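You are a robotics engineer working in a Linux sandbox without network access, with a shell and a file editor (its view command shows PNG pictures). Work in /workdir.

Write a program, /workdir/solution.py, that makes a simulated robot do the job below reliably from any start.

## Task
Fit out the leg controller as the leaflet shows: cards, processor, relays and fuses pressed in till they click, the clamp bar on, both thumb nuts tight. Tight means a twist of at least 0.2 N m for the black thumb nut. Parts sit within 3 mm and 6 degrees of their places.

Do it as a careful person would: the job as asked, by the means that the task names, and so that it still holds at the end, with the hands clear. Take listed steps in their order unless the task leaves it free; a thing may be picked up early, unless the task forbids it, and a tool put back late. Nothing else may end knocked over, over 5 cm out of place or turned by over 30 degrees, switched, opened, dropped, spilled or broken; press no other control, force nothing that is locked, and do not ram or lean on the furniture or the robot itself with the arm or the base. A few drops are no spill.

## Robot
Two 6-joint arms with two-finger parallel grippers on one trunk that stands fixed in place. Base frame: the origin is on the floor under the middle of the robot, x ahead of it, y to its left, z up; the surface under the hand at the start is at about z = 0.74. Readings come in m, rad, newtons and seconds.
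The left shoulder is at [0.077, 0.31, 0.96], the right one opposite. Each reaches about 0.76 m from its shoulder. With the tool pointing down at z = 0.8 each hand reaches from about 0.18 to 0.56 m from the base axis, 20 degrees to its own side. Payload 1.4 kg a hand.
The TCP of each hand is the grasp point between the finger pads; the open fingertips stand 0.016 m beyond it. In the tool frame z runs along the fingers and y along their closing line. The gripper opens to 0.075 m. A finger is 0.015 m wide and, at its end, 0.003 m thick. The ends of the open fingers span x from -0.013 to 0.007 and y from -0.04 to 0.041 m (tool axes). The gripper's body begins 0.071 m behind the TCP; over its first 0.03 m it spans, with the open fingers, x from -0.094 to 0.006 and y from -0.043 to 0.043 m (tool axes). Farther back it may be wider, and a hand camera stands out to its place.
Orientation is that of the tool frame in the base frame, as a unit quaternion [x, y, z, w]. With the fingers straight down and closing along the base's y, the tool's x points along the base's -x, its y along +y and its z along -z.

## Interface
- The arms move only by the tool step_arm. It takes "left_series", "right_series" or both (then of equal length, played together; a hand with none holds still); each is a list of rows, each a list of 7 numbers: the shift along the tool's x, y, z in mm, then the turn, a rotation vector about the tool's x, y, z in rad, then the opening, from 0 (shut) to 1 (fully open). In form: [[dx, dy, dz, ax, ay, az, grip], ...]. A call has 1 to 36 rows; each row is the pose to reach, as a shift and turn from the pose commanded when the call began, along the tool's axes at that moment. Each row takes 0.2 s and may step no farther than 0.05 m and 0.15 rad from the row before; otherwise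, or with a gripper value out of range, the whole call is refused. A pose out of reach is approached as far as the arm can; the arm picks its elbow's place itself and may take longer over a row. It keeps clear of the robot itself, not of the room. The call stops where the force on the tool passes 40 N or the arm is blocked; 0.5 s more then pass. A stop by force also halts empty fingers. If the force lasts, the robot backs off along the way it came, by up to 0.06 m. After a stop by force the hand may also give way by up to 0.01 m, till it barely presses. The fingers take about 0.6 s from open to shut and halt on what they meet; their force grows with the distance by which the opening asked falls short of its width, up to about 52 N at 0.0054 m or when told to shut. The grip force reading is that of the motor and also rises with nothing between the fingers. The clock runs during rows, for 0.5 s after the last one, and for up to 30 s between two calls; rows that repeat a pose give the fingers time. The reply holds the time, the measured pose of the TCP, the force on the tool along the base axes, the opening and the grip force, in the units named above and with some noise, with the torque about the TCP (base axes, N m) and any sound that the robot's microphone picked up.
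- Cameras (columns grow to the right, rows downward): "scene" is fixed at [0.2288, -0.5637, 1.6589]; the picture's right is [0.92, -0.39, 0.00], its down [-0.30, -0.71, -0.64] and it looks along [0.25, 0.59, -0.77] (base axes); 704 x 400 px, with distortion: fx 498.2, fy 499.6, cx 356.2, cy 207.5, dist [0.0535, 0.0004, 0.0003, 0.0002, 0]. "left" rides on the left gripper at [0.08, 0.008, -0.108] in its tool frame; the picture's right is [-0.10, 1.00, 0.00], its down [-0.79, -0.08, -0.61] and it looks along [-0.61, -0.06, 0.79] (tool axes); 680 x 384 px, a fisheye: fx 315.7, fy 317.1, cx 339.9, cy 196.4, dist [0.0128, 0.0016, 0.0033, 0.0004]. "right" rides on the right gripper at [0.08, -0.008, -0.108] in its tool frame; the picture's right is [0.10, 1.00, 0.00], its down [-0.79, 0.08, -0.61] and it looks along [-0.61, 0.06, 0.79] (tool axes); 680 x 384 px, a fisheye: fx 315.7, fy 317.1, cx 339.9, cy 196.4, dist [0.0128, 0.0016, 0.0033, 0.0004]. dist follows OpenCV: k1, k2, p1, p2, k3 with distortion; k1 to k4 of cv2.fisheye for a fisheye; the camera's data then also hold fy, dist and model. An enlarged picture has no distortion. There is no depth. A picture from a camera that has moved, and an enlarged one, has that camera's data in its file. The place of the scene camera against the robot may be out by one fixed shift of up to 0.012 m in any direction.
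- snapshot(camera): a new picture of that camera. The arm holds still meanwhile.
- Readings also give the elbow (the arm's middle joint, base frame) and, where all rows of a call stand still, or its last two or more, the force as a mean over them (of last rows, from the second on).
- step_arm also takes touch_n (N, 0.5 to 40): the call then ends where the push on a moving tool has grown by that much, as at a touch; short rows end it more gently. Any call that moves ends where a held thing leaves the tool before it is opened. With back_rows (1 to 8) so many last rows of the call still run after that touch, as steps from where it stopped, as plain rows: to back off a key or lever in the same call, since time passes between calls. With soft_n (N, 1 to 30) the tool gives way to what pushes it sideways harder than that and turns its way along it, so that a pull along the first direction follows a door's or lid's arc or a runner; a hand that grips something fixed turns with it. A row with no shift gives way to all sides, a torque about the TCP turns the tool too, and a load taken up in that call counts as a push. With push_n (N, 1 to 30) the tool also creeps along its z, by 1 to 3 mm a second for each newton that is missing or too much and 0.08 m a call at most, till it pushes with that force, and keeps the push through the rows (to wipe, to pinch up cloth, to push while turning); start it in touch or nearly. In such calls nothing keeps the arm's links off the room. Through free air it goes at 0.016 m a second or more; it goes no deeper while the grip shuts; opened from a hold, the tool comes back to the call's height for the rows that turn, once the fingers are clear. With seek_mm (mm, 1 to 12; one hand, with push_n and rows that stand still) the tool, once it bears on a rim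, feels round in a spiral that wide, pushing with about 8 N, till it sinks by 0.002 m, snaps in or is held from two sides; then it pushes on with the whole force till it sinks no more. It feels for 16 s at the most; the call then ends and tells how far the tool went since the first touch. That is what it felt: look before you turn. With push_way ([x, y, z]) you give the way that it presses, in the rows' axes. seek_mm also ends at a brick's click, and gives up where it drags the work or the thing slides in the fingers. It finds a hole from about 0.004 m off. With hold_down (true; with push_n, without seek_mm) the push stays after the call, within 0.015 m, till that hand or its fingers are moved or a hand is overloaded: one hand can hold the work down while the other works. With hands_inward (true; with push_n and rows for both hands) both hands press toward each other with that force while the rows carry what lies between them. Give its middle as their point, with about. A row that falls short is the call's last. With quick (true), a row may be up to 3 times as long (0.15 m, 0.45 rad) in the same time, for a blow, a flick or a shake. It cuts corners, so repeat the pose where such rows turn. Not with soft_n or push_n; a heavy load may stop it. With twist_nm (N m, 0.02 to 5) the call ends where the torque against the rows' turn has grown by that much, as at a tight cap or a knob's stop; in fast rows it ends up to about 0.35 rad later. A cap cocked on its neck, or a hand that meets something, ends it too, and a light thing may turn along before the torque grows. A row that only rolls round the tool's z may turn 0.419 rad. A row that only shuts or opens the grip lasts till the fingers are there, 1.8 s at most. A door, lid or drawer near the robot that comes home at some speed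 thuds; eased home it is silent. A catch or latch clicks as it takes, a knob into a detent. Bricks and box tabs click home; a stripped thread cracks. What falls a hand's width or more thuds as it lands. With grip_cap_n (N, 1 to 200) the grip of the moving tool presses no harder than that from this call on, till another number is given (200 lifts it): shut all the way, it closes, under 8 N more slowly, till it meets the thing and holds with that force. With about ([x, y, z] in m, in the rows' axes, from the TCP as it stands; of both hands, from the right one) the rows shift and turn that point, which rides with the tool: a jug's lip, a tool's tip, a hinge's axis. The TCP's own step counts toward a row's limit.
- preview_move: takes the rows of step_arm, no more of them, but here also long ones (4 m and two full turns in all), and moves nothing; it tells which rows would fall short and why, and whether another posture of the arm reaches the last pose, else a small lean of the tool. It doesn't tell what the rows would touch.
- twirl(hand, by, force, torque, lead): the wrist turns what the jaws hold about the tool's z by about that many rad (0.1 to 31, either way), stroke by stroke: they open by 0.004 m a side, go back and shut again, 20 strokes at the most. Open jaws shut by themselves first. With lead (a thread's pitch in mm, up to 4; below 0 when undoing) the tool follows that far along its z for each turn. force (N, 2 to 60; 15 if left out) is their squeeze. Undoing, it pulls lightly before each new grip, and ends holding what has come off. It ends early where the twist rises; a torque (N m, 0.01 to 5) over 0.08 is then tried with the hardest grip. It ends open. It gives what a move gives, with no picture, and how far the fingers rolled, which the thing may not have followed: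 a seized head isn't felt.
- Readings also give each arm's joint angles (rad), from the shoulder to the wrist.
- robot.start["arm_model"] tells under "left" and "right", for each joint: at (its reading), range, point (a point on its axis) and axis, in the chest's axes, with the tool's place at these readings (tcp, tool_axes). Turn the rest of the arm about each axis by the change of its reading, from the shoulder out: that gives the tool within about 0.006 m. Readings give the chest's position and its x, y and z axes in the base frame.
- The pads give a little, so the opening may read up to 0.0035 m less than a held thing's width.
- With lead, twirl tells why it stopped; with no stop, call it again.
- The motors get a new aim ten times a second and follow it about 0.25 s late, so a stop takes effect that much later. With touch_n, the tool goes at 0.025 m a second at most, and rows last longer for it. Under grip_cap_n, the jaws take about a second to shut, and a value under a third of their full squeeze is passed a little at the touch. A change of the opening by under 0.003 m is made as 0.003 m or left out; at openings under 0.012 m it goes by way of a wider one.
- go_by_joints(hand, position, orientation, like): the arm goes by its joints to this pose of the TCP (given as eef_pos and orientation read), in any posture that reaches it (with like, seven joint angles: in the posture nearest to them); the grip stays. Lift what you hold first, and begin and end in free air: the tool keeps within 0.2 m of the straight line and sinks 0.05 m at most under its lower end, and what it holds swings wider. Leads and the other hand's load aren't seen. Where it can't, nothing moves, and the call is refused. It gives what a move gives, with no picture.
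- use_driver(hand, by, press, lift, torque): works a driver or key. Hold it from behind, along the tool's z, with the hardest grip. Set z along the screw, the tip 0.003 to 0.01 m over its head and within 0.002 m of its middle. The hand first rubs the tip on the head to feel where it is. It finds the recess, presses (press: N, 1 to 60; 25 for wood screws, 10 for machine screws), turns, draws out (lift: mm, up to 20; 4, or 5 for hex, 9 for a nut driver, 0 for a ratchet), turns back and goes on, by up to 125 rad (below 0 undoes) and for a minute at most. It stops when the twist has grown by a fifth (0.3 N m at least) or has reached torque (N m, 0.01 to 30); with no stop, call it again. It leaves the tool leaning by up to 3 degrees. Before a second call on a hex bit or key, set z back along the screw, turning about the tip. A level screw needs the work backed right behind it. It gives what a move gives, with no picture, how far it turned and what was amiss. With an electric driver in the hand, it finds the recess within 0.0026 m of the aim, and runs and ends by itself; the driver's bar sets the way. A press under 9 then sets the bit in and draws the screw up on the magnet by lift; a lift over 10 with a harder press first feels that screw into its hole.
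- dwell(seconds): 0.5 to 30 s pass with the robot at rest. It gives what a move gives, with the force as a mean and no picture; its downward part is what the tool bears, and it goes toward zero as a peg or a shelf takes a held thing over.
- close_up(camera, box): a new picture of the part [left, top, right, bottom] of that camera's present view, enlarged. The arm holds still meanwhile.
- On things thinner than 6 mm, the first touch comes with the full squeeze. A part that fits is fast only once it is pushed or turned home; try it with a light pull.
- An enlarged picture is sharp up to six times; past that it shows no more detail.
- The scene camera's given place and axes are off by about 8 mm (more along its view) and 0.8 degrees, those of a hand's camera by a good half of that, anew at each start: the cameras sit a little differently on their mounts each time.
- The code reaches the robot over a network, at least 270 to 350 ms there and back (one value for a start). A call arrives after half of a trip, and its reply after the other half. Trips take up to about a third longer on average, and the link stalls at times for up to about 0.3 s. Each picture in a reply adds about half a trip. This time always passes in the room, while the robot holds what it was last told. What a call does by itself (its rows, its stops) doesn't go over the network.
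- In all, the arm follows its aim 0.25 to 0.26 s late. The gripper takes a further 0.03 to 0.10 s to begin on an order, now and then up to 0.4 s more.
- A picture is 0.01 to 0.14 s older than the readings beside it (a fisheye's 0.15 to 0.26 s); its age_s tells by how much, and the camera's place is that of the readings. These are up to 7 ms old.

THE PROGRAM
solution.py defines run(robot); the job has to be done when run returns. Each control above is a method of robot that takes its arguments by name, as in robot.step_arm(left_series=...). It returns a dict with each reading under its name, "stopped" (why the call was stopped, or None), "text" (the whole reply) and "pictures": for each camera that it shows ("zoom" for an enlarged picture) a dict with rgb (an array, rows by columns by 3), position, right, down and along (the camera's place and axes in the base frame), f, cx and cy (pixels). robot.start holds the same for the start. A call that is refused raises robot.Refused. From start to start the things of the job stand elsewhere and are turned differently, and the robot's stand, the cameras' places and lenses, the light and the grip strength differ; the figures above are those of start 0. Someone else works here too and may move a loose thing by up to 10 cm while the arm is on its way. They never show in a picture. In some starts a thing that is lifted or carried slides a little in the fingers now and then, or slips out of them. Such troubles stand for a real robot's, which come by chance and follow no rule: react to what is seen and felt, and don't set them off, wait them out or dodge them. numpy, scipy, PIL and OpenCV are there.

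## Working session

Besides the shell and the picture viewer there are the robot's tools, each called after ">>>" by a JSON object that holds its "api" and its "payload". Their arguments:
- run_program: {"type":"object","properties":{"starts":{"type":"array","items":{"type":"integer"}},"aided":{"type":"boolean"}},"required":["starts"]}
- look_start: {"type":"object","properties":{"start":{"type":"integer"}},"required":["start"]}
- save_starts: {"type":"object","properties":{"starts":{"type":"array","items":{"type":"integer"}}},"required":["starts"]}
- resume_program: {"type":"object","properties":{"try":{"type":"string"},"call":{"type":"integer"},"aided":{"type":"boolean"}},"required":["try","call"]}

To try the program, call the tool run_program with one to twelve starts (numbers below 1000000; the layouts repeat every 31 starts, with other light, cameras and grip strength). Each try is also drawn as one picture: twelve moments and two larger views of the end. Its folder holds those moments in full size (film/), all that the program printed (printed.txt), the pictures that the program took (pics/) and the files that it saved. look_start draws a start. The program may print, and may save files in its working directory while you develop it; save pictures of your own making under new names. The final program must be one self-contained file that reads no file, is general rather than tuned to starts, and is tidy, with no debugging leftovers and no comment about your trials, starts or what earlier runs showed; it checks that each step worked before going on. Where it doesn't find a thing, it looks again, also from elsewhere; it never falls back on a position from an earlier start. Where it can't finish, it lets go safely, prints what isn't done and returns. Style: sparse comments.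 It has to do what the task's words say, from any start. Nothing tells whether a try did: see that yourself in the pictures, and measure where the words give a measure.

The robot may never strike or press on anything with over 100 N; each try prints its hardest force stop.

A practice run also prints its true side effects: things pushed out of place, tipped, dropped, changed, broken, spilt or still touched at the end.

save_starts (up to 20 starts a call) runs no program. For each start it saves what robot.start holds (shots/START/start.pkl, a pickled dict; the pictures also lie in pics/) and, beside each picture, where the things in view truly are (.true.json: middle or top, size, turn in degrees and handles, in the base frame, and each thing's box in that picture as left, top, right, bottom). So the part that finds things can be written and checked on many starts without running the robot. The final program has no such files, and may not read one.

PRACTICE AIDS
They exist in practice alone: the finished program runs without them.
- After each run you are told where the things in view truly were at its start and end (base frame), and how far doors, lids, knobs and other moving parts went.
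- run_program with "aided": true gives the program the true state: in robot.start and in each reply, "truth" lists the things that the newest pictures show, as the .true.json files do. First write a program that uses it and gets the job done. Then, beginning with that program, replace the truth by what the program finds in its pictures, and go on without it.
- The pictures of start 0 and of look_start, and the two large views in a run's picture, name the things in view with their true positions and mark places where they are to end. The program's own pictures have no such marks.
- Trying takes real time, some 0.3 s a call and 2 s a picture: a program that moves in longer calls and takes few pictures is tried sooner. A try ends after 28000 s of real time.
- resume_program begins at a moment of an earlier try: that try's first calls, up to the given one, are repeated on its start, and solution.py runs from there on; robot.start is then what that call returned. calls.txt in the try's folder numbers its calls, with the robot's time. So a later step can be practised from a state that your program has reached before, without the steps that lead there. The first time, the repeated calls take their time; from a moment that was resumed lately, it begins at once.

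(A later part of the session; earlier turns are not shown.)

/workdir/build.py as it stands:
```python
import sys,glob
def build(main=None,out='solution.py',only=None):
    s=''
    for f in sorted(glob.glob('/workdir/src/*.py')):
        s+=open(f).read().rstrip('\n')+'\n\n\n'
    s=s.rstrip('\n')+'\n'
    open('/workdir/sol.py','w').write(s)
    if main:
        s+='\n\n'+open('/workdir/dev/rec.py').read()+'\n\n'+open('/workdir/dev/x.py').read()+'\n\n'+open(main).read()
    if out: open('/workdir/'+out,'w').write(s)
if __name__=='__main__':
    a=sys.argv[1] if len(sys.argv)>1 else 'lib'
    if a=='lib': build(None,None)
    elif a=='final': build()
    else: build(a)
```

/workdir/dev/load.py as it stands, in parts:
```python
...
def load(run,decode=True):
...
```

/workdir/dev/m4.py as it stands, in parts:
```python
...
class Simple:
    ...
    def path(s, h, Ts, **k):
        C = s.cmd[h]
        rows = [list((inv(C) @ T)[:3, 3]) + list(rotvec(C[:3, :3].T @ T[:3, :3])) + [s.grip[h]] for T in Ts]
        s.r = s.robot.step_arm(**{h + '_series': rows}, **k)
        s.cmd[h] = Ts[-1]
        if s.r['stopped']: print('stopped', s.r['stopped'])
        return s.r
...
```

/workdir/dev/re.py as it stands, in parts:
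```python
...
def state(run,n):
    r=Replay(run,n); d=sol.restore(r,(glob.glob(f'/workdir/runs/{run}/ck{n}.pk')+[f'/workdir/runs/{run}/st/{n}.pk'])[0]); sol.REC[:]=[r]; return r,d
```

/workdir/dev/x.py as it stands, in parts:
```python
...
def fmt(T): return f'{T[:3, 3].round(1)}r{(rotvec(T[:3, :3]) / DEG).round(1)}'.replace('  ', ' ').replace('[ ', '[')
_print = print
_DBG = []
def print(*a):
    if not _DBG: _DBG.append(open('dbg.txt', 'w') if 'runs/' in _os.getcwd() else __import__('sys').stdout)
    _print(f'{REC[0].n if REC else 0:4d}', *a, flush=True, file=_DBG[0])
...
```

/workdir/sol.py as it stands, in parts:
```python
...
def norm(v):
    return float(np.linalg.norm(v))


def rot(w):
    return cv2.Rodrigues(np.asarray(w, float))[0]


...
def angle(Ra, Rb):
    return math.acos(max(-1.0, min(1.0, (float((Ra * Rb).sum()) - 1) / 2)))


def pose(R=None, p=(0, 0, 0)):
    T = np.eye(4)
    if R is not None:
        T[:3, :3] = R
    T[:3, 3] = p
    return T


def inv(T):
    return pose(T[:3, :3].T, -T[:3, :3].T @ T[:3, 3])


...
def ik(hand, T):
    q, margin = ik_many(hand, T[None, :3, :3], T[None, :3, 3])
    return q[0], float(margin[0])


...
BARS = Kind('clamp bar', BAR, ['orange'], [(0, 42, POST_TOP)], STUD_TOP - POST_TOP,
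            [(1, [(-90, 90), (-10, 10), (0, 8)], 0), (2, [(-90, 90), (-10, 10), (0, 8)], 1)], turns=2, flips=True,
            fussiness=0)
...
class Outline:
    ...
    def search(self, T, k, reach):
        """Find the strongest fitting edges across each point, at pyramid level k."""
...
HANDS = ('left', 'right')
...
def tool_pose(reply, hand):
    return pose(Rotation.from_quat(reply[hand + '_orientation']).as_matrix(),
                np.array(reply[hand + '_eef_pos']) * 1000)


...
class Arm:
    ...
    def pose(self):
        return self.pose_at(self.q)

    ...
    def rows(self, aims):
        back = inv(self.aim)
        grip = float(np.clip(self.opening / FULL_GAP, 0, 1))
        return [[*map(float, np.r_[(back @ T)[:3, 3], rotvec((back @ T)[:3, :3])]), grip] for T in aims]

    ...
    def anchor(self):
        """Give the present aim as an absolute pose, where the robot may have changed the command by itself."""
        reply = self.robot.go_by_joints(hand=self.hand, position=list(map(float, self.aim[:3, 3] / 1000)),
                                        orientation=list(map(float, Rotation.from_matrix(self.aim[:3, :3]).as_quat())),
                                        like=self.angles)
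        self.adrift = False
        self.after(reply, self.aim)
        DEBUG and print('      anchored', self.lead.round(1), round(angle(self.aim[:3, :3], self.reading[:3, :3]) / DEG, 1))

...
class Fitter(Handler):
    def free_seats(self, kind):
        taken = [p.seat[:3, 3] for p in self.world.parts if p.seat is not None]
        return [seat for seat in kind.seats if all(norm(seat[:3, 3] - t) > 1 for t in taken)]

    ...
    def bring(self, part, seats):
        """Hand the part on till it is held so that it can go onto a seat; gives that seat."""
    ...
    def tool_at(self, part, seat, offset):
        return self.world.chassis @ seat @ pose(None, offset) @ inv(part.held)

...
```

```bash
cd /workdir && cat src/27_kinds.py src/45_space.py && cat dev/x.py dev/re.py dev/sm dev/lg dev/full.py
```

```text
class Kind:
    """A sort of part: its looks, its seats on the chassis, and the pairs of faces that it can be held by.

    A pair of faces is (axis, the box between them as three ranges, what it costs to use it).
    `travel` is how far the part sinks from where it first touches its seat;
    `fussiness` is the cost per mm of holding it off its middle meanwhile; `crown` is where to press it.
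    """

    def __init__(self, name, model, colours, seats, travel, faces, crown=None, turns=1, flips=False, fussiness=0.1):
        self.name, self.model, self.colours, self.travel, self.faces = name, model, colours, travel, faces
        self.seats = [pose(None, seat) for seat in seats]
        self.symmetries = np.array([pose(rot(EZ * 2 * math.pi * k / turns)) for k in range(turns)])
        if flips:
            over = turned(np.eye(4), EX * math.pi, model.centre)
            self.symmetries = np.vstack([self.symmetries, self.symmetries @ over])
        self.round, self.fussiness, self.crown = turns > 4, fussiness, crown
        self.body = (model.low[0] + model.high[0]) / 2

    def nearest(self, T, like):
        """Of the poses that look the same as T, the one that is turned most like another."""
        if self.round:
            return pose(frame(T[:3, 2], like[:3, 1]), T[:3, 3])
        return min(T @ self.symmetries, key=lambda S: angle(S[:3, :3], like[:3, :3]))

    def turn(self, A, B):
        return angle(self.nearest(A, B)[:3, :3], B[:3, :3])

    def tumbled(self, T):
        """The other ways that the body can lie in the same place."""
        out = []
        for R in Rotation.create_group('O').as_matrix():
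            S = T @ pose(R, self.body - R @ self.body)
            if all(self.turn(S, other) > 0.5 for other in out):
                out.append(S)
        return out

    def laid_flat(self, T):
        up = T[:3, np.abs(T[2, :3]).argmax()]
        return turned(T, np.cross(up, EZ) * np.sign(up[2]), apply(T, self.body))


CARDS = Kind('motor card', CARD, ['purple', 'gold'], CARD_SEATS, 7.55,
             [(0, [(-1.2, 9), (-15, 15), (13, 36)], 0), (1, [(-0.8, 0.8), (-22, 22), (0, 38)], 0.3),
              (1, [(1, 9), (-15.1, 15.1), (13, 36)], 0.2), (2, [(-0.8, 0.8), (-2, 19), (-7.5, 38)], 4)], (2, 0, 38))
PROCESSORS = Kind('processor', PROCESSOR, ['red', 'black'], [PROCESSOR_SEAT], 7.0,
                  [(0, [(-9, 9), (-9, 17), (4, 16)], 0), (1, [(-9, 9), (-9, 17), (4, 16)], 0),
                   (0, [(-14, 14), (-27, 27), (2.5, 4)], 0.4), (1, [(-14, 14), (-27, 27), (2.5, 4)], 0.8)], (0, 0, 16))
RELAYS = Kind('relay', RELAY, ['blue'], RELAY_SEATS, 10.0,
              [(0, [(-11, 11), (-14, 14), (0, 25)], 0), (1, [(-11, 11), (-14, 14), (0, 25)], 0),
               (2, [(-6.5, 6.5), (-11, 11), (-10, 25)], 4)], (0, 0, 25), turns=2)
FUSE_KINDS = [Kind(colour + ' fuse', FUSES[colour], [colour], [seat], 10.8,
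                   [(0, [(-4.3, 4.3), (-14.4, 14.4), (0, 21)], 0), (1, [(-4.2, 4.2), (-14.4, 14.4), (0, 21)], 0),
                    (2, [(-0.4, 0.4), (-12, 12), (-10.8, 21)], 4)], (0, 0, 21), turns=2)
              for colour, seat in zip(FUSE_COLOURS, FUSE_SEATS)][::-1]
BARS = Kind('clamp bar', BAR, ['orange'], [(0, 42, POST_TOP)], STUD_TOP - POST_TOP,
            [(1, [(-90, 90), (-10, 10), (0, 8)], 0), (2, [(-90, 90), (-10, 10), (0, 8)], 1)], turns=2, flips=True,
            fussiness=0)
NUTS = Kind('thumb nut', NUT, ['dark', 'gold'], [(*post, POST_TOP + BAR_HEIGHT) for post in POSTS],
            STUD_TOP - POST_TOP - BAR_HEIGHT,
            [(1, [(-0.5, 0.5), (-12.7, 12.7), (5, 15)], 0), (2, [(-6, 6), (-6, 6), (0, 15)], 1)], turns=24)
HOLDERS = ([(CARDS, CARD_BOARD, (x, -58.1, 20.1)) for x in (-84, -28, 28, 84)] +
           [(PROCESSORS, FUSE_BOARD, (-72, 25, 19.3))] + [(RELAYS, FUSE_BOARD, (x, 24.9, 22)) for x in (5, 77)] +
           [(kind, FUSE_BOARD, (x, -62.1, 23.2)) for kind in FUSE_KINDS for x in (-84, -28, 28, 84)])
KINDS = [CARDS, PROCESSORS, RELAYS, *FUSE_KINDS, BARS, NUTS]
# ---------------------------------------------------------------- room to move

def hand_points():
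    """Points on the fingers' ends and on the rest of the hand; the last column is the finger (-1, 1) or 0."""
    zs, swept, thick = np.array(FINGER[::-1]).T
    ends, rest = [], []
    for z in (16, 13, 10, 6, 2, -3, -9, -15, -22, -30, -38, -46, -56):
        edge, out = np.interp(z, zs, swept), np.interp(z, zs, thick)
        across = np.linspace(edge, FINGER_EDGE, int((FINGER_EDGE - edge) / (4 if z > 0 else 8 if z > -25 else 14)) + 2)
        (ends if z > -25 else rest).extend((x, s * y, z, s) for x in across for y in (0, out) for s in (-1, 1))
    rest += [(x, y, z, 0) for x in np.linspace(-94, 6, 8) for y in np.linspace(-48, 48, 8) for z in (-66, -80)
             if z == -66 or x in (-94, 6) or abs(y) == 48]
    rest += [(-44 + 32 * math.cos(a), 32 * math.sin(a), z, 0) for a in np.arange(8) * math.pi / 4
             for z in range(-95, -215, -22)]
    rest += [(x, y, z, 0) for x in (64, 80, 98) for y in (-22, 0, 22) for z in (-92, -112, -132)]
    rest += [(x, y, -130, 0) for x in (0, 16, 32, 48) for y in (-14, 14)]
    return np.array(ends), np.array(rest)


FINGER_POINTS, BODY_POINTS = hand_points()
HAND_POINTS = np.vstack([FINGER_POINTS[::3], BODY_POINTS])
TIP_POINTS = FINGER_POINTS[FINGER_POINTS[:, 2] == TIP_Z]


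def hand_at(poses, gaps, points):
    sideways = np.reshape(gaps, (-1, 1, 1)) / 2 * points[None, :, 3:] * poses[:, None, :3, 1]
    return spread(poses, points[:, :3]) + sideways


def swept_edge(z):
    return np.minimum(0.92 * z - 20.2, 1.85 * z + 13.5)


def hand_distance(pts, gap, spare=0.0):
    """How far points in the tool's frame are from the fingers, which may open by `spare` a side, and from the rest."""
    x, y, z = pts[..., 0], np.abs(pts[..., 1]), pts[..., 2]
    most = functools.partial(functools.reduce, np.maximum)
    out = y - gap / 2
    thick = np.minimum(np.maximum(5.55 - 0.183 * z, 3.5 - 0.41 * z), 22.8)
    finger = most([z - TIP_Z, x - FINGER_EDGE, 0.73 * (swept_edge(z) - x), pad_relief(z) - out,
                   0.95 * (out - thick - spare), -56 - z])
    palm = most([np.abs(x + 44) - 50, y - np.maximum(48, gap / 2 + 23), np.abs(z + 67) - 13])
    wrist = most([np.hypot(x + 44, y) - 32, np.abs(z + 150) - 70])
    camera = most([np.abs(x - 80) - 18, y - 22, np.abs(z + 113) - 21])
    stalk = most([np.abs(x - 21) - 41, y - 14, np.abs(z + 130) - 16])
    return finger, functools.reduce(np.minimum, [palm, wrist, camera, stalk])


def hands_apart(A, gap_a, B, gaps_b, spare=4.0):
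    """The play between a hand at A and each of the hands at B; their bodies count as larger than they are."""
    gaps_b = np.broadcast_to(gaps_b, len(B))
    play = np.full(len(B), -1.0)
    i = np.arange(len(B))
    to_a = np.float32(inv(A) @ B)
    for points, margin in ((BODY_POINTS[::5], 7), (FINGER_POINTS, 0), (BODY_POINTS, 7)):
        found = np.full(len(i), np.inf)
        for poses, gap, other in ((to_a[i], gaps_b[i], gap_a), (np.linalg.inv(to_a[i]), gap_a, gaps_b[i, None])):
            outer = np.abs(points[:, 1]) > 0
            wide = np.float32(points + np.outer(outer * points[:, 3] * spare, [0, 1, 0, 0]))
            finger, body = hand_distance(hand_at(poses, np.float32(gap), wide), np.float32(other), spare)
            found = np.minimum(found, np.minimum(finger - margin / 2, body - 7).min(1, initial=np.inf))
        play[i] = np.where(play[i] < 0, found, np.minimum(play[i], found))
        i = i[found > 0]
    return play


def arm_links(hand, q):
    joints = fk(hand, q)[1]
    return np.vstack([np.linspace(joints[2], joints[3], 6), np.linspace(joints[3], joints[4], 3)])


class Heights:
    """For every spot of the table, the top of whatever lies within each of several distances."""
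    CORNER, SIZE = np.array([150, -780]), np.array([750, 1560])
    RADII = np.array([0, 1, 2, 3, 5, 8, 14])

    def __init__(self, things):
        top = np.full(self.SIZE, TABLE, np.float32)
        for model, T in things:
            wire = apply(T, model.wire(1.0))
            (x0, y0), (x1, y1) = np.floor(wire[:, :2].min(0)), np.ceil(wire[:, :2].max(0))
            spots = np.stack(np.meshgrid(np.arange(x0, x1), np.arange(y0, y1), [TABLE]), -1).reshape(-1, 3)
            eye = np.array([(x0 + x1) / 2, (y0 + y1) / 2, TABLE + 20000])
            depth = model.cast(apply(inv(T), eye), (spots - eye) @ T[:3, :3] / 20000)[0]
            spots[:, 2] = np.maximum(eye[2] - depth, TABLE)
            pts = np.vstack([wire, spots])
            np.maximum.at(top.reshape(-1), self.cells(pts), np.float32(pts[:, 2]))
        self.tops = [top.reshape(-1)]
        for r in range(1, self.RADII[-1] + 1):
            top = cv2.dilate(top, cv2.getStructuringElement(cv2.MORPH_CROSS if r % 2 else cv2.MORPH_RECT, (3, 3)))
            if r in self.RADII:
                self.tops.append(top.reshape(-1))

    def cells(self, pts):
        ij = np.clip((pts[..., :2] - self.CORNER + 0.5).astype(np.int32), 0, self.SIZE - 1)
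        return ij[..., 0] * self.SIZE[1] + ij[..., 1]

    def above(self, pts, within=0):
        """How high each point is over all that lies within that distance of it."""
        return pts[..., 2] - self.tops[int(np.searchsorted(self.RADII, within))][self.cells(pts)]

    def sideways(self, pts):
        """For each set of points, how far it could shift sideways without touching; -1 if it touches already."""
        cells, z = self.cells(pts), pts[..., 2]
        free = sum((top[cells] < z).all(-1) for top in self.tops[:5])
        return np.r_[-1, self.RADII][free]

    def room(self, poses, gaps):
        """The sideways play of the fingers at each tool pose; -1 where they would touch."""
        gaps = np.broadcast_to(gaps, len(poses))
        play = np.full(len(poses), -1)
        i = np.flatnonzero(self.above(hand_at(poses, gaps, TIP_POINTS)).min(1) > 0.4)
        play[i] = self.sideways(hand_at(poses[i], gaps[i], FINGER_POINTS))
        return play

    def crowding(self, poses, gaps):
        """What it costs that the rest of the hand comes near things at each tool pose; inf where it is too near."""
        pts = hand_at(poses, gaps, BODY_POINTS)
        near, far = BODY_POINTS[:, 2] > -60, BODY_POINTS[:, 2] < -85
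        free = np.minimum((self.above(pts, 8) + 5 * near - 6 * far).min(1), self.above(pts[:, far], 14).min(1) - 4)
        return np.where(free > 8, 2.5 * np.maximum(1 - (free - 8) / 22, 0) ** 2, np.inf)

    def settled(self, model, T):
        """The pose T raised or lowered till the model rests on what is under it."""
        wire = model.wire(2.0)
        pts = apply(T, wire)
        afloat = self.above(pts).min()
        beside = [self.above(pts[wire[:, 2] >= 0] + d) for d in 3 * np.array([EX, -EX, EY, -EY])]
        sunk = -min(np.max(beside, axis=0).min(), pts[:, 2].min() - TABLE)
        return shifted(T, EZ * (sunk if 0 < sunk < 6 else -afloat if 0 < afloat < 8 else 0))

    def in_sight(self, eyes, target):
        steps = np.linspace(14, 110, 17)[:, None]
        return (self.above(target + unit(eyes - target)[:, None] * steps) > 0).all(1)


def vantage(arm, heights, target, distance, seen_from=(), raised=17 * DEG):
    """Joint readings from which the hand's camera sees the target well, and not as the earlier views did."""
    grid = np.array([(0.0, 0.0)] + [(t * DEG, a * 22.5 * DEG) for t in (14, 27, 40, 52) for a in range(16)])
    tilt, azimuth = grid.T
    back = np.c_[np.sin(tilt) * np.cos(azimuth), np.sin(tilt) * np.sin(azimuth), np.cos(tilt)]
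    aside = frame([0, -math.sin(raised), math.cos(raised)], EY).T
    rolls = np.array([rot(EZ * a * 15 * DEG) @ aside for a in range(24)])
    R = (np.array([frame(-b, np.array([0.31, 0.95, 0])) for b in back])[:, None] @ rolls).reshape(-1, 3, 3)
    back, tilt = np.repeat(back, 24, axis=0), np.repeat(tilt, 24)
    for far in distance * np.array([1, 1.3, 1.7, 2.2]):
        eyes = target + far * back
        poses = poses_of(R, eyes) @ inv(arm.mount)
        q, margin = arm.joints(poses)
        i = np.flatnonzero((margin > 0.08) & (poses[:, 0, 3] > 230) & (poses[:, 2, 2] < -0.3))
        i = i[heights.above(hand_at(poses[i], FULL_GAP, HAND_POINTS), 14).min(1) > 25]
        if len(i):
            cost = 0.25 * np.abs(q[i] - arm.q).sum(1) + 2 * tilt[i] ** 2 + 0.2 * np.abs(q[i, 4:]).sum(1)
            cost += 3 * ~heights.in_sight(eyes[i], target) + 3 * np.maximum(0.25 - margin[i], 0)
            for eye in seen_from:
                cost += 6 * np.maximum(0.65 - np.arccos(np.clip(back[i] @ unit(eye - target), -1, 1)), 0)
            return q[i[cost.argmin()]], cost.min() + 4 * (far / distance - 1)
    return None, np.inf
DEBUG = True
def fmt(T): return f'{T[:3, 3].round(1)}r{(rotvec(T[:3, :3]) / DEG).round(1)}'.replace('  ', ' ').replace('[ ', '[')
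_print = print
_DBG = []
def print(*a):
    if not _DBG: _DBG.append(open('dbg.txt', 'w') if 'runs/' in _os.getcwd() else __import__('sys').stdout)
    _print(f'{REC[0].n if REC else 0:4d}', *a, flush=True, file=_DBG[0])
REC = []
def point(robot, **k):
    save(robot, f'ck{robot.n}.pk', **k); print('CHECKPOINT', robot.n)
import traceback
def res(robot, run, n):
    robot = Rec(robot); REC.append(robot); robot.n = n
    F = robot.F = restore(robot, f'/workdir/runs/{run}/st/{n}.pk')['F']
    return robot, F
def TRUTH(F, name):
    return [(t['centre'], t['yaw'], t['tilt']) for t in F.robot.truth if name in t['name'] and 'board' not in t['name']]
from dev.vis import *
import sol,glob,io,pickle
exec(open('/workdir/dev/rec.py').read().replace("class Rec:","class Rec:"),sol.__dict__); exec(open('/workdir/dev/x.py').read(),sol.__dict__)
class Replay:
    def __init__(s,run,n):
        s.L=[e for e in load(run,False) if e[1]!='note']; s.n=n; s.start=s.L[0][3]
    def __getattr__(s,name):
        def call(**k):
            s.n+=1; e=s.L[s.n]; assert e[0]==s.n and e[1]==name,(s.n,e[1],name)
            for p in e[3].get('pictures',{}).values(): rgb(p)
            return e[3]
        return call
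def runname(p): return glob.glob(f'/workdir/runs/{p}')[0].split('/')[-1]
def state(run,n):
    r=Replay(run,n); d=sol.restore(r,(glob.glob(f'/workdir/runs/{run}/ck{n}.pk')+[f'/workdir/runs/{run}/st/{n}.pk'])[0]); sol.REC[:]=[r]; return r,d
#!/bin/bash
# dev/sm RUNNUMBER : troubles and milestones
for d in /workdir/runs/$1_start*; do echo "== ${d##*/}: $(grep ' time ' $d/dbg.txt | awk '{printf "%s ", $1}') $(grep ' time ' $d/dbg.txt | tail -1 | awk '{print $(NF-1)"s"}')"; grep -e TROUBLE -e END -e Giving -e 'Error' -e twists $d/dbg.txt | grep -v 'twists.*\[[^]]*$' | awk '!/twists/ || / 0\.[3-9]/' | sed 's/  */ /g' | cut -c1-150 | head -${2:-14}; done
#!/bin/bash
# dev/lg RUN [from [to]]
grep -v -e holder -e cand -e ' sight ' -e ' way ' -e anchored -e ' hold ' -e 'changed by as much' /workdir/runs/$1/dbg.txt | awk -v a=${2:-0} -v b=${3:-99999} '$1>=a && $1<=b' | sed 's/  */ /g' | cut -c1-${W:-170}
def run(robot):
    robot = Rec(robot); REC.append(robot); t0 = _time.time()
    fitter = robot.F = Fitter(robot)
    left = [kind for kind in KINDS for _ in kind.seats]
    if fitter.persist(fitter.ready) and fitter.persist(fitter.survey):
        while left and fitter.persist(fitter.fit, left[0]):
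            print('time', left.pop(0).name, round(_time.time() - t0), round(_time.process_time()))
    fitter.persist(fitter.clear_away)
    print('END', [k.name for k in left])
```

```bash
cd /workdir && dev/lg 038_start9 560 660 | cut -c1-220 | head -70
```

```text
 561 offset [0.4 1. 19.8]r[0.1 0. -0. ]
 566 landed [0.5 -0.9 10.4]r[-0.2 -0.1 0.2] [0. 0.]
 569 offset [-0.4 -1.4 4. ]r[-0.3 0.2 -0.5]
 570 press 12 [-1.1 0.7 1.1]r[-0. -0.5 0.6] [-3.38 0.88 11.27] 0.05
 571 press 15 [-0.8 0.6 2.5]r[-0. -0.4 0.4] [-1.32 0.6 13.9 ] 0.06
 572 ! None snap
 572 press 18 [-1.1 0.7 6.2]r[-0.1 -0.2 0.4] [-0.61 -0.05 15.77] 0.07
 576 time yellow fuse 678 63
 578 pushed? 0.42 0.39 [-0.5 2.7 -3.8]
 580 inspect clamp bar 0.73 0 [560.5 327.8 760.9]r[-1.8 -2.3 90.8] 3 [0.3 0.8 0.7]
 580 plan clamp bar 7.4 ('left', '[-0. 0. 14.]r[0. 180. 0.]', 20.0, '[559.8 327.7 773.8]r[-126.7 125. -2.5]')
 589 miss [0.4 0.5 1. ]
 590 shut 18.9 20.0
 593 bring left inf 7.1 ('[-84.7 0. -7.7]r[0. 30. 0.]', '[370.3 111.1 855.1]r[-32.4 73.4 94.9]')
 605 miss [ 1. -0.5 0.4]
 606 shut 18.9 20.0
 611 bring right 3.8 3.8 False
 614 bring right 3.8 3.8 False
 617 bring right 3.8 3.8 False
 620 bring right 3.8 3.8 False
 623 bring right 3.8 3.8 False
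 626 bring right 3.8 3.8 False
 629 bring right 3.8 3.8 False
 632 bring right 3.8 3.8 False
 635 bring right 3.8 3.8 False
 640 bring right 3.8 3.8 False
 643 bring right 3.8 3.8 False
 646 bring right 3.8 3.8 False
 649 bring right 3.8 3.8 False
 652 bring right 3.8 3.8 False
 652 Giving up: the right arm has no free way
 655 TROUBLE Trouble there is no place to lay the clamp bar 
 658 TROUBLE Trouble there is no place to lay the clamp bar 
```

```bash
cd /workdir && awk '$1>=605 && $1<=616' runs/038_start9/dbg.txt | cut -c1-200; ls runs/038_start9/st | sort -n | awk '$1+0>600 && $1+0<620' | tr '\n' ' '; cat > /tmp/a.py <<'E'
import sys; sys.path.insert(0,'/workdir')
from dev.re import *
from sol import *
r,d=state('038_start9',610); F=d['F']
arm=F.arms[1]; part=arm.part
print(part.kind.name, sol.fmt(part.held), sol.fmt(inv(part.held)), sol.fmt(part.pose))
seats=F.free_seats(BARS)
seat=F.bring(part,seats); print(sol.fmt(seat), sol.fmt(F.world.chassis))
print(BARS.travel, [sol.fmt(s) for s in BARS.symmetries])
T=F.tool_at(part,seat,[0,0,BARS.travel+25]); print(sol.fmt(T))
E
export OMP_NUM_THREADS=1 OPENBLAS_NUM_THREADS=1; python3 build.py; python3 /tmp/a.py
```

```text
 605     miss [ 1.  -0.5  0.4]
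 606     shut 18.9 20.0
 611     hold 0.82 0.83 268 [-1.3 0.3 0.6]r[0.1 -0.3 0.1] 18.9
 611   bring right 3.8 3.8 False
 611 TROUBLE Trouble the right arm has no free way 
 614     hold 0.8 0.8 267  18.9
 614   bring right 3.8 3.8 False
 614 TROUBLE Trouble the right arm has no free way 
610.pk 613.pk 616.pk 619.pk  610 clamp bar [68.3 0. 48.8]r[-0. -30.1 -0. ] [-83.6 -0.  -8. ]r[0. 30.1 0. ] [369.5 111.5 853.1]r[-31.4 72.5 94.9]
 610   bring right 3.8 3.8 False
 610 [-0. 42. 78.3]r[0. 180.  0.] [524. 49. 740.]r[-0.  -0. -90.2]
 610 19.700000000000003 ['[0. 0. 0.]r[0. 0. 0.]', '[0. 0. 0.]r[0.  0. 180.]', '[0. 0. 8.]r[180.  0.  0.]', '[-0. -0. 8.]r[0. 180.  0.]']
 610 [565.8 -34.7 781.6]r[-110.5 -110.2 -29.7]
```

```bash
cd /workdir && cat > /tmp/a.py <<'E'
import json,glob
for s in range(31):
    seen={}
    for f in glob.glob(f'/workdir/shots/{s}/pics/*.true.json'):
        d=json.load(open(f))
        for t in (d if isinstance(d,list) else d.get('things',[])):
            if 'bar' in t['name']: seen[t['name']]=t
    for t in seen.values(): print(s,{k:v for k,v in t.items() if k not in('box','handles','name')})
E
python3 /tmp/a.py | cut -c1-220; grep -n "BAR" src/25_things.py
```

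```text
0 {'centre': [0.538, 0.33, 0.763], 'size': [0.22, 0.02, 0.008], 'yaw': -90.0, 'tilt': 0, 'foot_top_z': [0.759, 0.767]}
1 {'centre': [0.548, 0.226, 0.763], 'size': [0.22, 0.02, 0.008], 'yaw': -92.0, 'tilt': 0, 'foot_top_z': [0.759, 0.767]}
2 {'centre': [0.542, 0.23, 0.763], 'size': [0.22, 0.02, 0.008], 'yaw': -90.0, 'tilt': 0, 'foot_top_z': [0.759, 0.767]}
3 {'centre': [0.53, 0.385, 0.763], 'size': [0.22, 0.02, 0.008], 'yaw': -85.0, 'tilt': 0, 'foot_top_z': [0.759, 0.767]}
4 {'centre': [0.539, 0.425, 0.763], 'size': [0.22, 0.02, 0.008], 'yaw': -91.0, 'tilt': 0, 'foot_top_z': [0.759, 0.767]}
5 {'centre': [0.535, 0.428, 0.763], 'size': [0.22, 0.02, 0.008], 'yaw': -90.0, 'tilt': 0, 'foot_top_z': [0.759, 0.767]}
6 {'centre': [0.538, 0.33, 0.763], 'size': [0.22, 0.02, 0.008], 'yaw': -90.0, 'tilt': 0, 'foot_top_z': [0.759, 0.767]}
7 {'centre': [0.517, 0.329, 0.763], 'size': [0.22, 0.02, 0.008], 'yaw': -88.0, 'tilt': 0, 'foot_top_z': [0.759, 0.767]}
8 {'centre': [0.523, 0.33, 0.763], 'size': [0.22, 0.02, 0.008], 'yaw': -83.0, 'tilt': 0, 'foot_top_z': [0.759, 0.767]}
9 {'centre': [0.554, 0.328, 0.763], 'size': [0.22, 0.02, 0.008], 'yaw': -89.0, 'tilt': 0, 'foot_top_z': [0.759, 0.767]}
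10 {'centre': [0.533, 0.338, 0.763], 'size': [0.22, 0.02, 0.008], 'yaw': -84.0, 'tilt': 0, 'foot_top_z': [0.759, 0.767]}
11 {'centre': [0.527, 0.329, 0.763], 'size': [0.22, 0.02, 0.008], 'yaw': -86.0, 'tilt': 0, 'foot_top_z': [0.759, 0.767]}
12 {'centre': [0.534, 0.382, 0.763], 'size': [0.22, 0.02, 0.008], 'yaw': -90.0, 'tilt': 0, 'foot_top_z': [0.759, 0.767]}
13 {'centre': [0.535, 0.331, 0.763], 'size': [0.22, 0.02, 0.008], 'yaw': -91.0, 'tilt': 0, 'foot_top_z': [0.759, 0.767]}
14 {'centre': [0.545, 0.345, 0.763], 'size': [0.22, 0.02, 0.008], 'yaw': -79.0, 'tilt': 0, 'foot_top_z': [0.759, 0.767]}
15 {'centre': [0.543, 0.228, 0.763], 'size': [0.22, 0.02, 0.008], 'yaw': -91.0, 'tilt': 0, 'foot_top_z': [0.759, 0.767]}
16 {'centre': [0.523, 0.433, 0.763], 'size': [0.22, 0.02, 0.008], 'yaw': -88.0, 'tilt': 0, 'foot_top_z': [0.759, 0.767]}
17 {'centre': [0.538, 0.33, 0.763], 'size': [0.22, 0.02, 0.008], 'yaw': -90.0, 'tilt': 0, 'foot_top_z': [0.759, 0.767]}
18 {'centre': [0.538, 0.33, 0.763], 'size': [0.22, 0.02, 0.008], 'yaw': -90.0, 'tilt': 0, 'foot_top_z': [0.759, 0.767]}
19 {'centre': [0.538, 0.231, 0.763], 'size': [0.22, 0.02, 0.008], 'yaw': -84.0, 'tilt': 0, 'foot_top_z': [0.759, 0.767]}
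20 {'centre': [0.551, 0.228, 0.763], 'size': [0.22, 0.02, 0.008], 'yaw': -80.0, 'tilt': 0, 'foot_top_z': [0.759, 0.767]}
21 {'centre': [0.551, 0.323, 0.763], 'size': [0.22, 0.02, 0.008], 'yaw': -97.0, 'tilt': 0, 'foot_top_z': [0.759, 0.767]}
22 {'centre': [0.538, 0.33, 0.763], 'size': [0.22, 0.02, 0.008], 'yaw': -90.0, 'tilt': 0, 'foot_top_z': [0.759, 0.767]}
23 {'centre': [0.538, 0.23, 0.763], 'size': [0.22, 0.02, 0.008], 'yaw': -90.0, 'tilt': 0, 'foot_top_z': [0.759, 0.767]}
24 {'centre': [0.545, 0.33, 0.763], 'size': [0.22, 0.02, 0.008], 'yaw': -87.0, 'tilt': 0, 'foot_top_z': [0.759, 0.767]}
25 {'centre': [0.538, 0.28, 0.763], 'size': [0.22, 0.02, 0.008], 'yaw': -90.0, 'tilt': 0, 'foot_top_z': [0.759, 0.767]}
26 {'centre': [0.538, 0.33, 0.763], 'size': [0.22, 0.02, 0.008], 'yaw': -90.0, 'tilt': 0, 'foot_top_z': [0.759, 0.767]}
27 {'centre': [0.54, 0.389, 0.763], 'size': [0.22, 0.02, 0.008], 'yaw': -80.0, 'tilt': 0, 'foot_top_z': [0.759, 0.767]}
28 {'centre': [0.538, 0.33, 0.763], 'size': [0.22, 0.02, 0.008], 'yaw': -90.0, 'tilt': 0, 'foot_top_z': [0.759, 0.767]}
29 {'centre': [0.588, 0.33, 0.763], 'size': [0.22, 0.02, 0.008], 'yaw': -90.0, 'tilt': 0, 'foot_top_z': [0.759, 0.767]}
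30 {'centre': [0.538, 0.23, 0.763], 'size': [0.22, 0.02, 0.008], 'yaw': -90.0, 'tilt': 0, 'foot_top_z': [0.759, 0.767]}
30:PCB_TOP, POST_TOP, STUD_TOP, BAR_HEIGHT = 23.6, 70.3, 90.0, 8.0
117:    low, high = [np.c_[np.vstack([end, -end]), np.full(18, z)] for z in (0, BAR_HEIGHT)]
119:                 [rod((x, 0), 3.3, span(z, 0.04), 'slot', sides=12) for x in (-100, 100) for z in (0, BAR_HEIGHT)])
129:CARD, PROCESSOR, RELAY, BAR, NUT = card_model(), processor_model(), relay_model(), bar_model(), nut_model()
```

```bash
cd /workdir && W=200 dev/lg 038_start14 440 560 | head -70
```

```text
 440 shut 20.8 22.0
 443 bring right inf 7.6 ('[6.8 0. 27.8]r[166.3 0. -68.9]', '[474. 79.7 885.8]r[-87.2 -80.2 -50.4]')
 445 pushed? 0.3 0.47 [ 3.2 -2.1 5.4]
 456 miss [ 0.3 -0.2 0.5]
 457 shut 27.0 28.0
 462 bring left 4.1 4.1 False
 464 offset [1.5 0.1 35.2]r[0.1 -0. -0.3]
 467 pushed? 0.43 0.43 [-0.2 -0.1 0.7]
 467 offset [-0.2 1.1 19.5]r[-0. 0.1 -0.2]
 472 landed [-0.9 1.3 10.2]r[0.2 0.2 0. ] [0. 0.]
 475 offset [-0.2 0.1 6.7]r[0. -0.2 0.2]
 476 press 12 [2.4 0.2 -1.2]r[0.2 0.6 -0. ] [-2.5 1.96 12.22] 0.29
 477 ! stopped in row 3 (left hand): the arm was blocked; the commanded pose is now the measured one None
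 479 offset [-0.1 0.1 5.6]r[0.2 0.1 0.2]
 484 pushed? 0.4 0.4 [ 1.8 1.3 -0.3]
 486 inspect relay 0.64 0.42 [612.7 30.2 779.3]r[-1.5 0.1 179.5] 1 [ 0.3 1.4 -0.2]
 486 stands [0.5 0.8 4.7]r[-0. -1. 0.1]
 496 ! stopped in row 9 (left hand): the arm was blocked (hand on something outside); the commanded pose is now the measured one None
 502 inspect relay 0.66 0.53 [612.8 28.6 777.9]r[0.3 1.4 -0.6] 2 [ 0.4 -1.6 -1.4]
 502 TROUBLE Trouble the relay is not home 
 506 pushed? 0.4 0.53 [ 0.9 1.7 -0.6]
 508 pushed? 0.39 0.47 [ 0.4 -0.8 -1.4]
 508 inspect relay 0.61 0.65 [613.2 30.7 778.2]r[0.8 1.5 -0.3] 1 [0.4 2.1 0.3]
 508 stands [0.4 -0. 3.6]r[0.8 1.5 0.1]
 518 ! stopped in row 9 (left hand): the arm was blocked (hand on something outside); the commanded pose is now the measured one None
 524 inspect relay 0.69 0.49 [613.5 30.3 777.5]r[-0.9 0.3 179.7] 2 [ 0. -0.3 -0.7]
 524 plan relay 4.8 ('left', '[6.8 0. 32. ]r[166.3 0. -68.9]', 28.0, '[606.3 30.4 809.4]r[0.2 134.4 -0.4]')
 535 miss [2.5 0.7 2.6]
 536 shut 27.3 28.0
 539 bring left 4.5 4.5 False
 541 offset [9.3 -5.7 30.7]r[-0.6 -2.1 0. ]
 544 offset [-1.6 1.5 21. ]r[-0.1 2.7 -0.2]
 550 landed [-1.1 -1.3 9.1]r[-0.2 -0.1 0.4] [0. 0.]
 553 offset [-0.2 -0.3 6.6]r[0.7 0.3 0.2]
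 554 ! stopped in row 20 (left hand): the arm was blocked; the commanded pose is now the measured one None
 556 offset [-0.1 -0.3 5.1]r[0.8 0.6 0.3]
```

```bash
cd /workdir && sed -n 1,159p src/10_geom.py | sed -n '75,159p'; grep -n "flips" src/*.py; cat dev/feas.py | head -40; cat dev/tx.py
```

```text
    R = rot(w)
    return pose(R @ T[:3, :3], R @ (T[:3, 3] - about) + about)


def between(A, B, s):
    w = rotvec(A[:3, :3].T @ B[:3, :3])
    return pose(A[:3, :3] @ rot(w * s), A[:3, 3] + (B[:3, 3] - A[:3, 3]) * s)


def yaw_of(T):
    return math.atan2(T[1, 0], T[0, 0])


def wrap(a):
    return (a + math.pi) % (2 * math.pi) - math.pi


def frame(z, y):
    z = unit(z)
    y = unit(y - z * np.dot(y, z))
    return np.column_stack([np.cross(y, z), y, z])


# ---------------------------------------------------------------- kinematics

ARM_BASE = {'left': np.array([60., 300., 960.]), 'right': np.array([60., -300., 960.])}
SHOULDER, UPPER, FORE, ELBOW_BEND, WRIST = 20.0, 264.0, 252.3, 0.2402, 74.0
TCP_IN_WRIST = np.array([44.0, 0.0, 166.3])
Q_LOW = np.array([-2.4, -1.536, 0.035, -1.536, -1.536, -2.059])
Q_HIGH = np.array([2.4, 2.059, 2.75, 1.536, 1.536, 2.059])


def ik_many(hand, R, p, offset=0.0):
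    """Joint angles for n tool poses, and how far (rad) each stays from the arm's limits."""
    W = p - R @ TCP_IN_WRIST - ARM_BASE[hand]
    az = np.arctan2(W[:, 1], W[:, 0])
    c, s = np.cos(az), np.sin(az)
    x, z = R[:, :, 0], R[:, :, 2]
    zr, zn = z[:, 0] * c + z[:, 1] * s, z[:, 1] * c - z[:, 0] * s
    pitch = np.arctan2(zr, z[:, 2]) % (2 * math.pi)
    pitch = np.where(pitch > 5.5, pitch - 2 * math.pi, pitch)
    sp, cp = np.sin(pitch), np.cos(pitch)
    x0 = np.column_stack([cp * c, cp * s, -sp])
    roll = np.arctan2((np.cross(x0, x) * z).sum(1), (x0 * x).sum(1))
    r = np.hypot(W[:, 0], W[:, 1]) - WRIST * sp - SHOULDER
    h = W[:, 2] - WRIST * cp
    d = np.hypot(r, h)
    bend = np.arccos(np.clip((d * d - UPPER ** 2 - FORE ** 2) / (2 * UPPER * FORE), -1, 1))
    q2 = np.arctan2(r, h) - np.arctan2(FORE * np.sin(bend), UPPER + FORE * np.cos(bend))
    q3 = bend + ELBOW_BEND
    q = np.column_stack([az, q2, q3, pitch - q2 - q3, np.arcsin(np.clip(zn, -1, 1)), roll]) - offset
    margin = np.minimum(q - Q_LOW, Q_HIGH - q).min(1)
    return q, np.minimum(margin, np.minimum((UPPER + FORE - d - 2) / 80, q[:, 2] - ELBOW_BEND - 0.15))


def ik(hand, T):
    q, margin = ik_many(hand, T[None, :3, :3], T[None, :3, 3])
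    return q[0], float(margin[0])


def fk(hand, q):
    """The tool's pose, and each joint's point and axis."""
    radial = np.array([math.cos(q[0]), math.sin(q[0]), 0])
    side = np.array([-radial[1], radial[0], 0])

    def along(a):
        return radial * math.sin(a) + EZ * math.cos(a)

    shoulder = ARM_BASE[hand] + SHOULDER * radial
    elbow = shoulder + UPPER * along(q[1])
    wrist = elbow + FORE * along(q[1] + q[2] - ELBOW_BEND)
    d = along(q[1] + q[2] + q[3])
    centre = wrist + WRIST * d
    z = d * math.cos(q[4]) + side * math.sin(q[4])
    x0 = along(q[1] + q[2] + q[3] + math.pi / 2)
    y0 = side * math.cos(q[4]) - d * math.sin(q[4])
    c, s = math.cos(q[5]), math.sin(q[5])
    R = np.column_stack([x0 * c + y0 * s, y0 * c - x0 * s, z])
    points = np.array([ARM_BASE[hand], shoulder, elbow, wrist, centre, centre])
    return pose(R, centre + R @ TCP_IN_WRIST), points, np.array([EZ, side, side, side, -x0, z])


def jacobian(hand, q):
    T, points, axes = fk(hand, q)
    return np.vstack([np.cross(axes, T[:3, 3] - points).T, axes.T])
src/27_kinds.py:9:    def __init__(self, name, model, colours, seats, travel, faces, crown=None, turns=1, flips=False, fussiness=0.1):
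src/27_kinds.py:13:        if flips:
src/27_kinds.py:56:            [(1, [(-90, 90), (-10, 10), (0, 8)], 0), (2, [(-90, 90), (-10, 10), (0, 8)], 1)], turns=2, flips=True,
from dev.off import *
import json,pickle
class A0(Arm):
    def __init__(s,hand): s.hand=hand; s.estimate=Estimate(); s.slack=0
arms=[A0(h) for h in HANDS]
for k in KINDS:
    t=time.time(); g=grasps_of(k); print(k.name,len(g),len(np.unique(g.sort)),np.bincount(g.sort//48000),round(time.time()-t,1))
for s in range(31):
    T=json.load(open(f'shots/{s}/pics/000_scene.true.json')); T=T if isinstance(T,list) else T['things']
    c=[t for t in T if 'chassis' in t['name']]
    if not c: print(s,'none'); continue
    c=c[0]; C=pose(rot(EZ*c['yaw']*DEG),[c['centre'][0]*1000,c['centre'][1]*1000,TABLE]); things=[(CHASSIS,C)]; out=[]; t=time.time()
    for k in KINDS:
        for seat in k.seats:
            H=Heights(things); g=grasps_of(k); r=[]
            for a in arms:
                cost=seat_costs(a,H,k,C@seat,g); i=np.unravel_index(cost.argmin(),cost.shape)
                r.append((cost[i],math.acos(np.clip(-(C@seat@k.symmetries[i[0]]@g.T[i[1]])[2,2],-1,1))/DEG))
            out.append('/'.join('-' if not np.isfinite(x[0]) else f'{x[0]:.0f}' for x in r)+f'@{min(r)[1]:.0f}')
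            things.append((k.model,C@seat))
    print(s,C[:2,3].round(),c['yaw'],' '.join(out),round(time.time()-t))
# python3 -m dev.tx RUN hand n... : texts, tool poses and rows
from dev.re import *
run,h=sys.argv[1:3]
L=[e for e in load(run,False) if e[1]!='note']
for n in map(int,sys.argv[3:]):
    _,name,k,r=L[n]
    rows=k.get(h+'_series')
    print(n,name,np.round(rows[-1],2) if rows else '', 'q',r.get(h+'_joint angles'),'tq',r.get(h+'_wrist_torque'))
    print('   ',' | '.join(l for l in r['text'].split('\n') if not l.startswith(('left_','right_','chest','clock')))[:600])
```

```bash
cd /workdir && export OMP_NUM_THREADS=1 OPENBLAS_NUM_THREADS=1; python3 -m dev.tr 038_start14 472 478 left relay | cut -c1-200; python3 -m dev.tr 038_start14 489 497 left relay | cut -c1-200;  python3 -m dev.tx 038_start14 left 476 477 495 496 | cut -c1-400; cat dev/tr.py
```

```text
472 step_arm 4 [2.3 1.3 1.2] [614.6  25.  811.6] [0.3, -0.5, 0.8] 27.0 {} 
473 step_arm 14 [67.7 16.7 12.4] [613.   25.  805.4] [0.35, 0.08, 6.59] 27.0 {} 
474 step_arm 10 [-63.7 -13.2 -23.9] [614.6  25.1 808. ] [-1.8, 1.3, -0.3] 27.0 {} 
475 pic [('blue power relay', [0.58, 0.028, 0.781], -1.0, 1), ('blue power relay', [0.618, 0.027, 0.787], -1.0, 0)]
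476 step_arm 21 [104.6  27.9  19.4] [610.8  24.5 801.8] [-2.5, 1.96, 12.22] 27.0 {} 
477 step_arm 3 [ 3.4 -0.3  0.7] [613.7  24.3 806.5] [-1.09, 0.81, 12.6] 27.0 {} stopped in row 3 (left hand): the arm was blocked; the comma
478 step_arm 2 [0. 0. 0.] [613.6  24.4 806.4] [-0.9, 0.36, 1.32] 27.0 {} 
489 step_arm 4 [ 4.5 -0.3  6.3] [613.7  28.6 837.4] [1.4, -0.5, -0.1] 0.0 {} 
490 step_arm 6 [ 4.1 -0.9  5.1] [613.1  27.5 831.1] [1.7, -0.6, 0.9] 0.0 {} 
491 pic [('blue power relay', [0.58, 0.028, 0.781], -1.0, 1), ('blue power relay', [0.618, 0.027, 0.785], -1.0, 0)]
492 step_arm 3 [1.8 0.1 2.9] [613.8  27.  830.5] [-1.5, 2.1, 0.1] 0.0 {} 
493 step_arm 3 [3.2 0.8 3.6] [614.2  25.2 825.7] [-2.6, 1.6, -0.3] 0.0 {} 
494 step_arm 4 [2.4 1.4 2.7] [613.5  25.5 821.9] [-2.6, 1.2, 1.4] 0.0 {} 
495 step_arm 15 [64.4 35.4 18.1] [612.   26.5 817.3] [-1.01, 0.86, 7.94] 0.0 {} 
496 step_arm 9 [31.2 15.8 14.4] [617.7  24.9 821.6] [-1.1, 0.75, 12.27] 0.0 {} stopped in row 9 (left hand): the arm was blocked (hand on s
497 step_arm 2 [0. 0. 0.] [615.9  25.7 820.1] [-0.13, 0.26, 0.03] 0.0 {} 
476 step_arm [104.62  27.94  19.43  -0.07   0.26   0.1    0.  ] q [0.536, 1.086, 0.0, 1.025, 0.335, 1.939, 0.398] tq [-0.08, -0.05, -0.03]
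    left joints allow a turn about the tool's z of: [2.443, -1.571]
477 step_arm [ 3.42 -0.32  0.74 -0.    0.01  0.    0.  ] q [0.536, 1.084, 0.0, 1.016, 0.333, 1.948, 0.398] tq [-0.07, -0.01, -0.01]
    left joints allow a turn about the tool's z of: [2.443, -1.571] | stops so far: 1 | stopped in row 3 (left hand): the arm was blocked; the commanded pose is now the measured one
495 step_arm [64.4  35.41 18.1  -0.09  0.18  0.05  0.  ] q [0.483, 1.073, 0.0, 0.955, 0.461, 1.801, 0.579] tq [-0.04, -0.08, 0.03]
    left joints allow a turn about the tool's z of: [2.618, -1.396] | stops so far: 1
496 step_arm [31.2  15.82 14.43 -0.05  0.08  0.03  0.  ] q [0.482, 1.073, 0.0, 0.953, 0.435, 1.803, 0.579] tq [-0.01, -0.1, 0.05]
    left joints allow a turn about the tool's z of: [2.618, -1.396] | stops so far: 2 | stopped in row 9 (left hand): the arm was blocked (hand on something outside); the commanded pose is now the measured one
# python3 -m dev.tr RUN a b hand : readings and leads between two calls
from dev.re import *
run,a,b=sys.argv[1],int(sys.argv[2]),int(sys.argv[3]); h=sys.argv[4]
L=[e for e in load(run,False) if e[1]!='note']
for n in range(a,b+1):
    _,name,k,r=L[n]
    if name=='close_up':
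        print(n,'pic',[(t['name'],t['centre'],t['yaw'],t['tilt']) for t in r.get('truth',[]) if len(sys.argv)>5 and sys.argv[5] in t['name'] and 'board' not in t['name']]); continue
    rows=k.get(h+'_series')
    print(n,name,len(rows) if rows else '',np.array(rows[-1][:3]).round(1) if rows else '',(np.array(r[h+'_eef_pos'])*1000).round(1),r.get(h+'_mean force',r[h+'_contact_force']),round(r[h+'_finger_gap']*1000,1),{a:b for a,b in k.items() if 'series' not in a and a not in('push_way','like','position','orientation')},(r['stopped'] or '')[:60])
```

```bash
cd /workdir && export OMP_NUM_THREADS=1 OPENBLAS_NUM_THREADS=1; cat > dev/blk.py <<'E'
from dev.re import *
from sol import *
import re as _re
def row(r): return pose(rot(np.array(r[3:6])),r[:3])
out=[]
for d in sorted(glob.glob('/workdir/runs/0[23]*')):
    run=d.split('/')[-1]
    try: L=[e for e in load(run,False) if e[1]!='note']
    except Exception as e: continue
    aim={h:None for h in HANDS}; rd={}
    for n,name,k,r in L:
        for h in HANDS:
            if h+'_eef_pos' not in r: continue
            T=tool_pose(r,h); rows=k.get(h+'_series') if isinstance(k,dict) else None
            if name=='go_by_joints' and k['hand']==h: aim[h]=pose(Rotation.from_quat(k['orientation']).as_matrix(),np.array(k['position'])*1000)
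            elif rows:
                st=r['stopped']
                if st and 'blocked' in st and aim[h] is not None:
                    j=int(_re.search(r'row (\d+)',st).group(1)); A=aim[h]@row(rows[min(j,len(rows))-1])
                    qa,qr=ik(h,A)[0],ik(h,rd[h])[0]
                    print(run,n,h,'row',j,'of',len(rows),'pos',round(norm(A[:3,3]-rd[h][:3,3])),'ang',round(angle(A[:3,:3],rd[h][:3,:3]),2),'dq',(qa-qr).round(2),'F',r[h+'_contact_force'],st[st.index('blocked')+7:][:20])
                if 'push_n' in k: aim[h]=None
                elif st: aim[h]=T
                elif aim[h] is not None:
                    aim[h]=A=aim[h]@row(rows[-1]); out.append((norm(A[:3,3]-T[:3,3]),angle(A[:3,:3],T[:3,:3]),run,n,(ik(h,A)[0]-ik(h,T)[0]).round(2),r[h+'_contact_force']))
            rd[h]=T
for key in (0,1):
    print('largest')
    for o in sorted(out,key=lambda o:-o[key])[:8]: print(round(o[0]),round(o[1],2),*o[2:])
E
python3 -m dev.blk | cut -c1-200
```

```text
   0 031_start8 749 right row 8 of 14 pos 184 ang 0.53 dq [ 0.    0.16  0.17  0.2  -0.07 -0.01] F [-4.0, -4.5, 2.6] ; the commanded pose
   0 038_start14 477 left row 3 of 3 pos 109 ang 0.3 dq [-0.    0.1   0.05  0.15 -0.04  0.  ] F [-0.1, 0.7, 3.4] ; the commanded pose
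   0 038_start14 496 left row 9 of 9 pos 107 ang 0.29 dq [ 0.    0.09  0.06  0.14 -0.01  0.01] F [0.2, 0.0, -0.4]  (hand on something 
   0 038_start14 518 left row 9 of 9 pos 106 ang 0.29 dq [ 0.    0.1   0.05  0.14 -0.01  0.01] F [0.5, 0.1, 0.0]  (hand on something 
   0 038_start14 554 left row 20 of 20 pos 109 ang 0.3 dq [-0.    0.1   0.05  0.14 -0.04  0.01] F [0.9, 0.0, 2.5] ; the commanded pose
   0 038_start14 575 left row 9 of 9 pos 107 ang 0.29 dq [ 0.    0.1   0.05  0.14 -0.01  0.01] F [0.7, 1.3, 0.2]  (hand on something 
   0 038_start14 599 left row 9 of 9 pos 106 ang 0.28 dq [-0.    0.09  0.07  0.12 -0.01  0.01] F [0.8, -0.7, 0.5]  (hand on something 
   0 038_start14 635 left row 21 of 21 pos 111 ang 0.31 dq [-0.    0.11  0.04  0.16 -0.03  0.  ] F [-0.5, 1.1, 1.8] ; the commanded pose
   0 038_start14 657 left row 9 of 9 pos 107 ang 0.29 dq [ 0.    0.1   0.05  0.14 -0.01  0.01] F [0.3, -0.9, -0.2]  (hand on something 
   0 038_start14 679 left row 9 of 9 pos 105 ang 0.28 dq [ 0.    0.1   0.05  0.13 -0.01  0.01] F [0.2, -0.4, 0.5]  (hand on something 
   0 largest
   0 108 0.29 038_start8 501 [-0.    0.09  0.06  0.14 -0.05  0.01] [-1.2, -0.5, 13.9]
   0 106 0.29 038_start8 500 [-0.    0.09  0.06  0.13 -0.04  0.01] [-2.4, -1.1, 12.4]
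   0 106 0.29 038_start14 476 [ 0.    0.09  0.05  0.15 -0.04  0.  ] [-2.1, 1.5, 12.5]
   0 104 0.3 038_start0 724 [-0.    0.1   0.07  0.13  0.05  0.01] [0.3, -0.5, 15.6]
   0 103 0.29 038_start14 422 [ 0.    0.1   0.07  0.12 -0.04  0.01] [0.4, 0.6, 13.4]
   0 103 0.28 038_start14 421 [-0.    0.1   0.07  0.11 -0.04  0.01] [-0.9, -0.1, 14.1]
   0 102 0.28 031_start8 748 [ 0.    0.08  0.1   0.09 -0.04 -0.01] [-1.3, -2.8, 14.0]
   0 102 0.28 031_start8 746 [ 0.    0.09  0.08  0.11 -0.04 -0.01] [-0.4, -2.7, 15.2]
   0 largest
   0 104 0.3 038_start0 724 [-0.    0.1   0.07  0.13  0.05  0.01] [0.3, -0.5, 15.6]
   0 101 0.3 031_start8 747 [ 0.    0.12  0.02  0.15 -0.04 -0.01] [2.2, 1.1, 14.4]
   0 97 0.29 032_start0 545 [-0.    0.09  0.06  0.14  0.03  0.  ] [0.6, -0.5, 15.3]
   0 108 0.29 038_start8 501 [-0.    0.09  0.06  0.14 -0.05  0.01] [-1.2, -0.5, 13.9]
   0 103 0.29 038_start14 422 [ 0.    0.1   0.07  0.12 -0.04  0.01] [0.4, 0.6, 13.4]
   0 106 0.29 038_start14 476 [ 0.    0.09  0.05  0.15 -0.04  0.  ] [-2.1, 1.5, 12.5]
   0 100 0.29 038_start0 641 [-0.    0.1   0.06  0.08 -0.16 -0.01] [-0.2, 0.1, 14.4]
   0 106 0.29 038_start8 500 [-0.    0.09  0.06  0.13 -0.04  0.01] [-2.4, -1.1, 12.4]
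```

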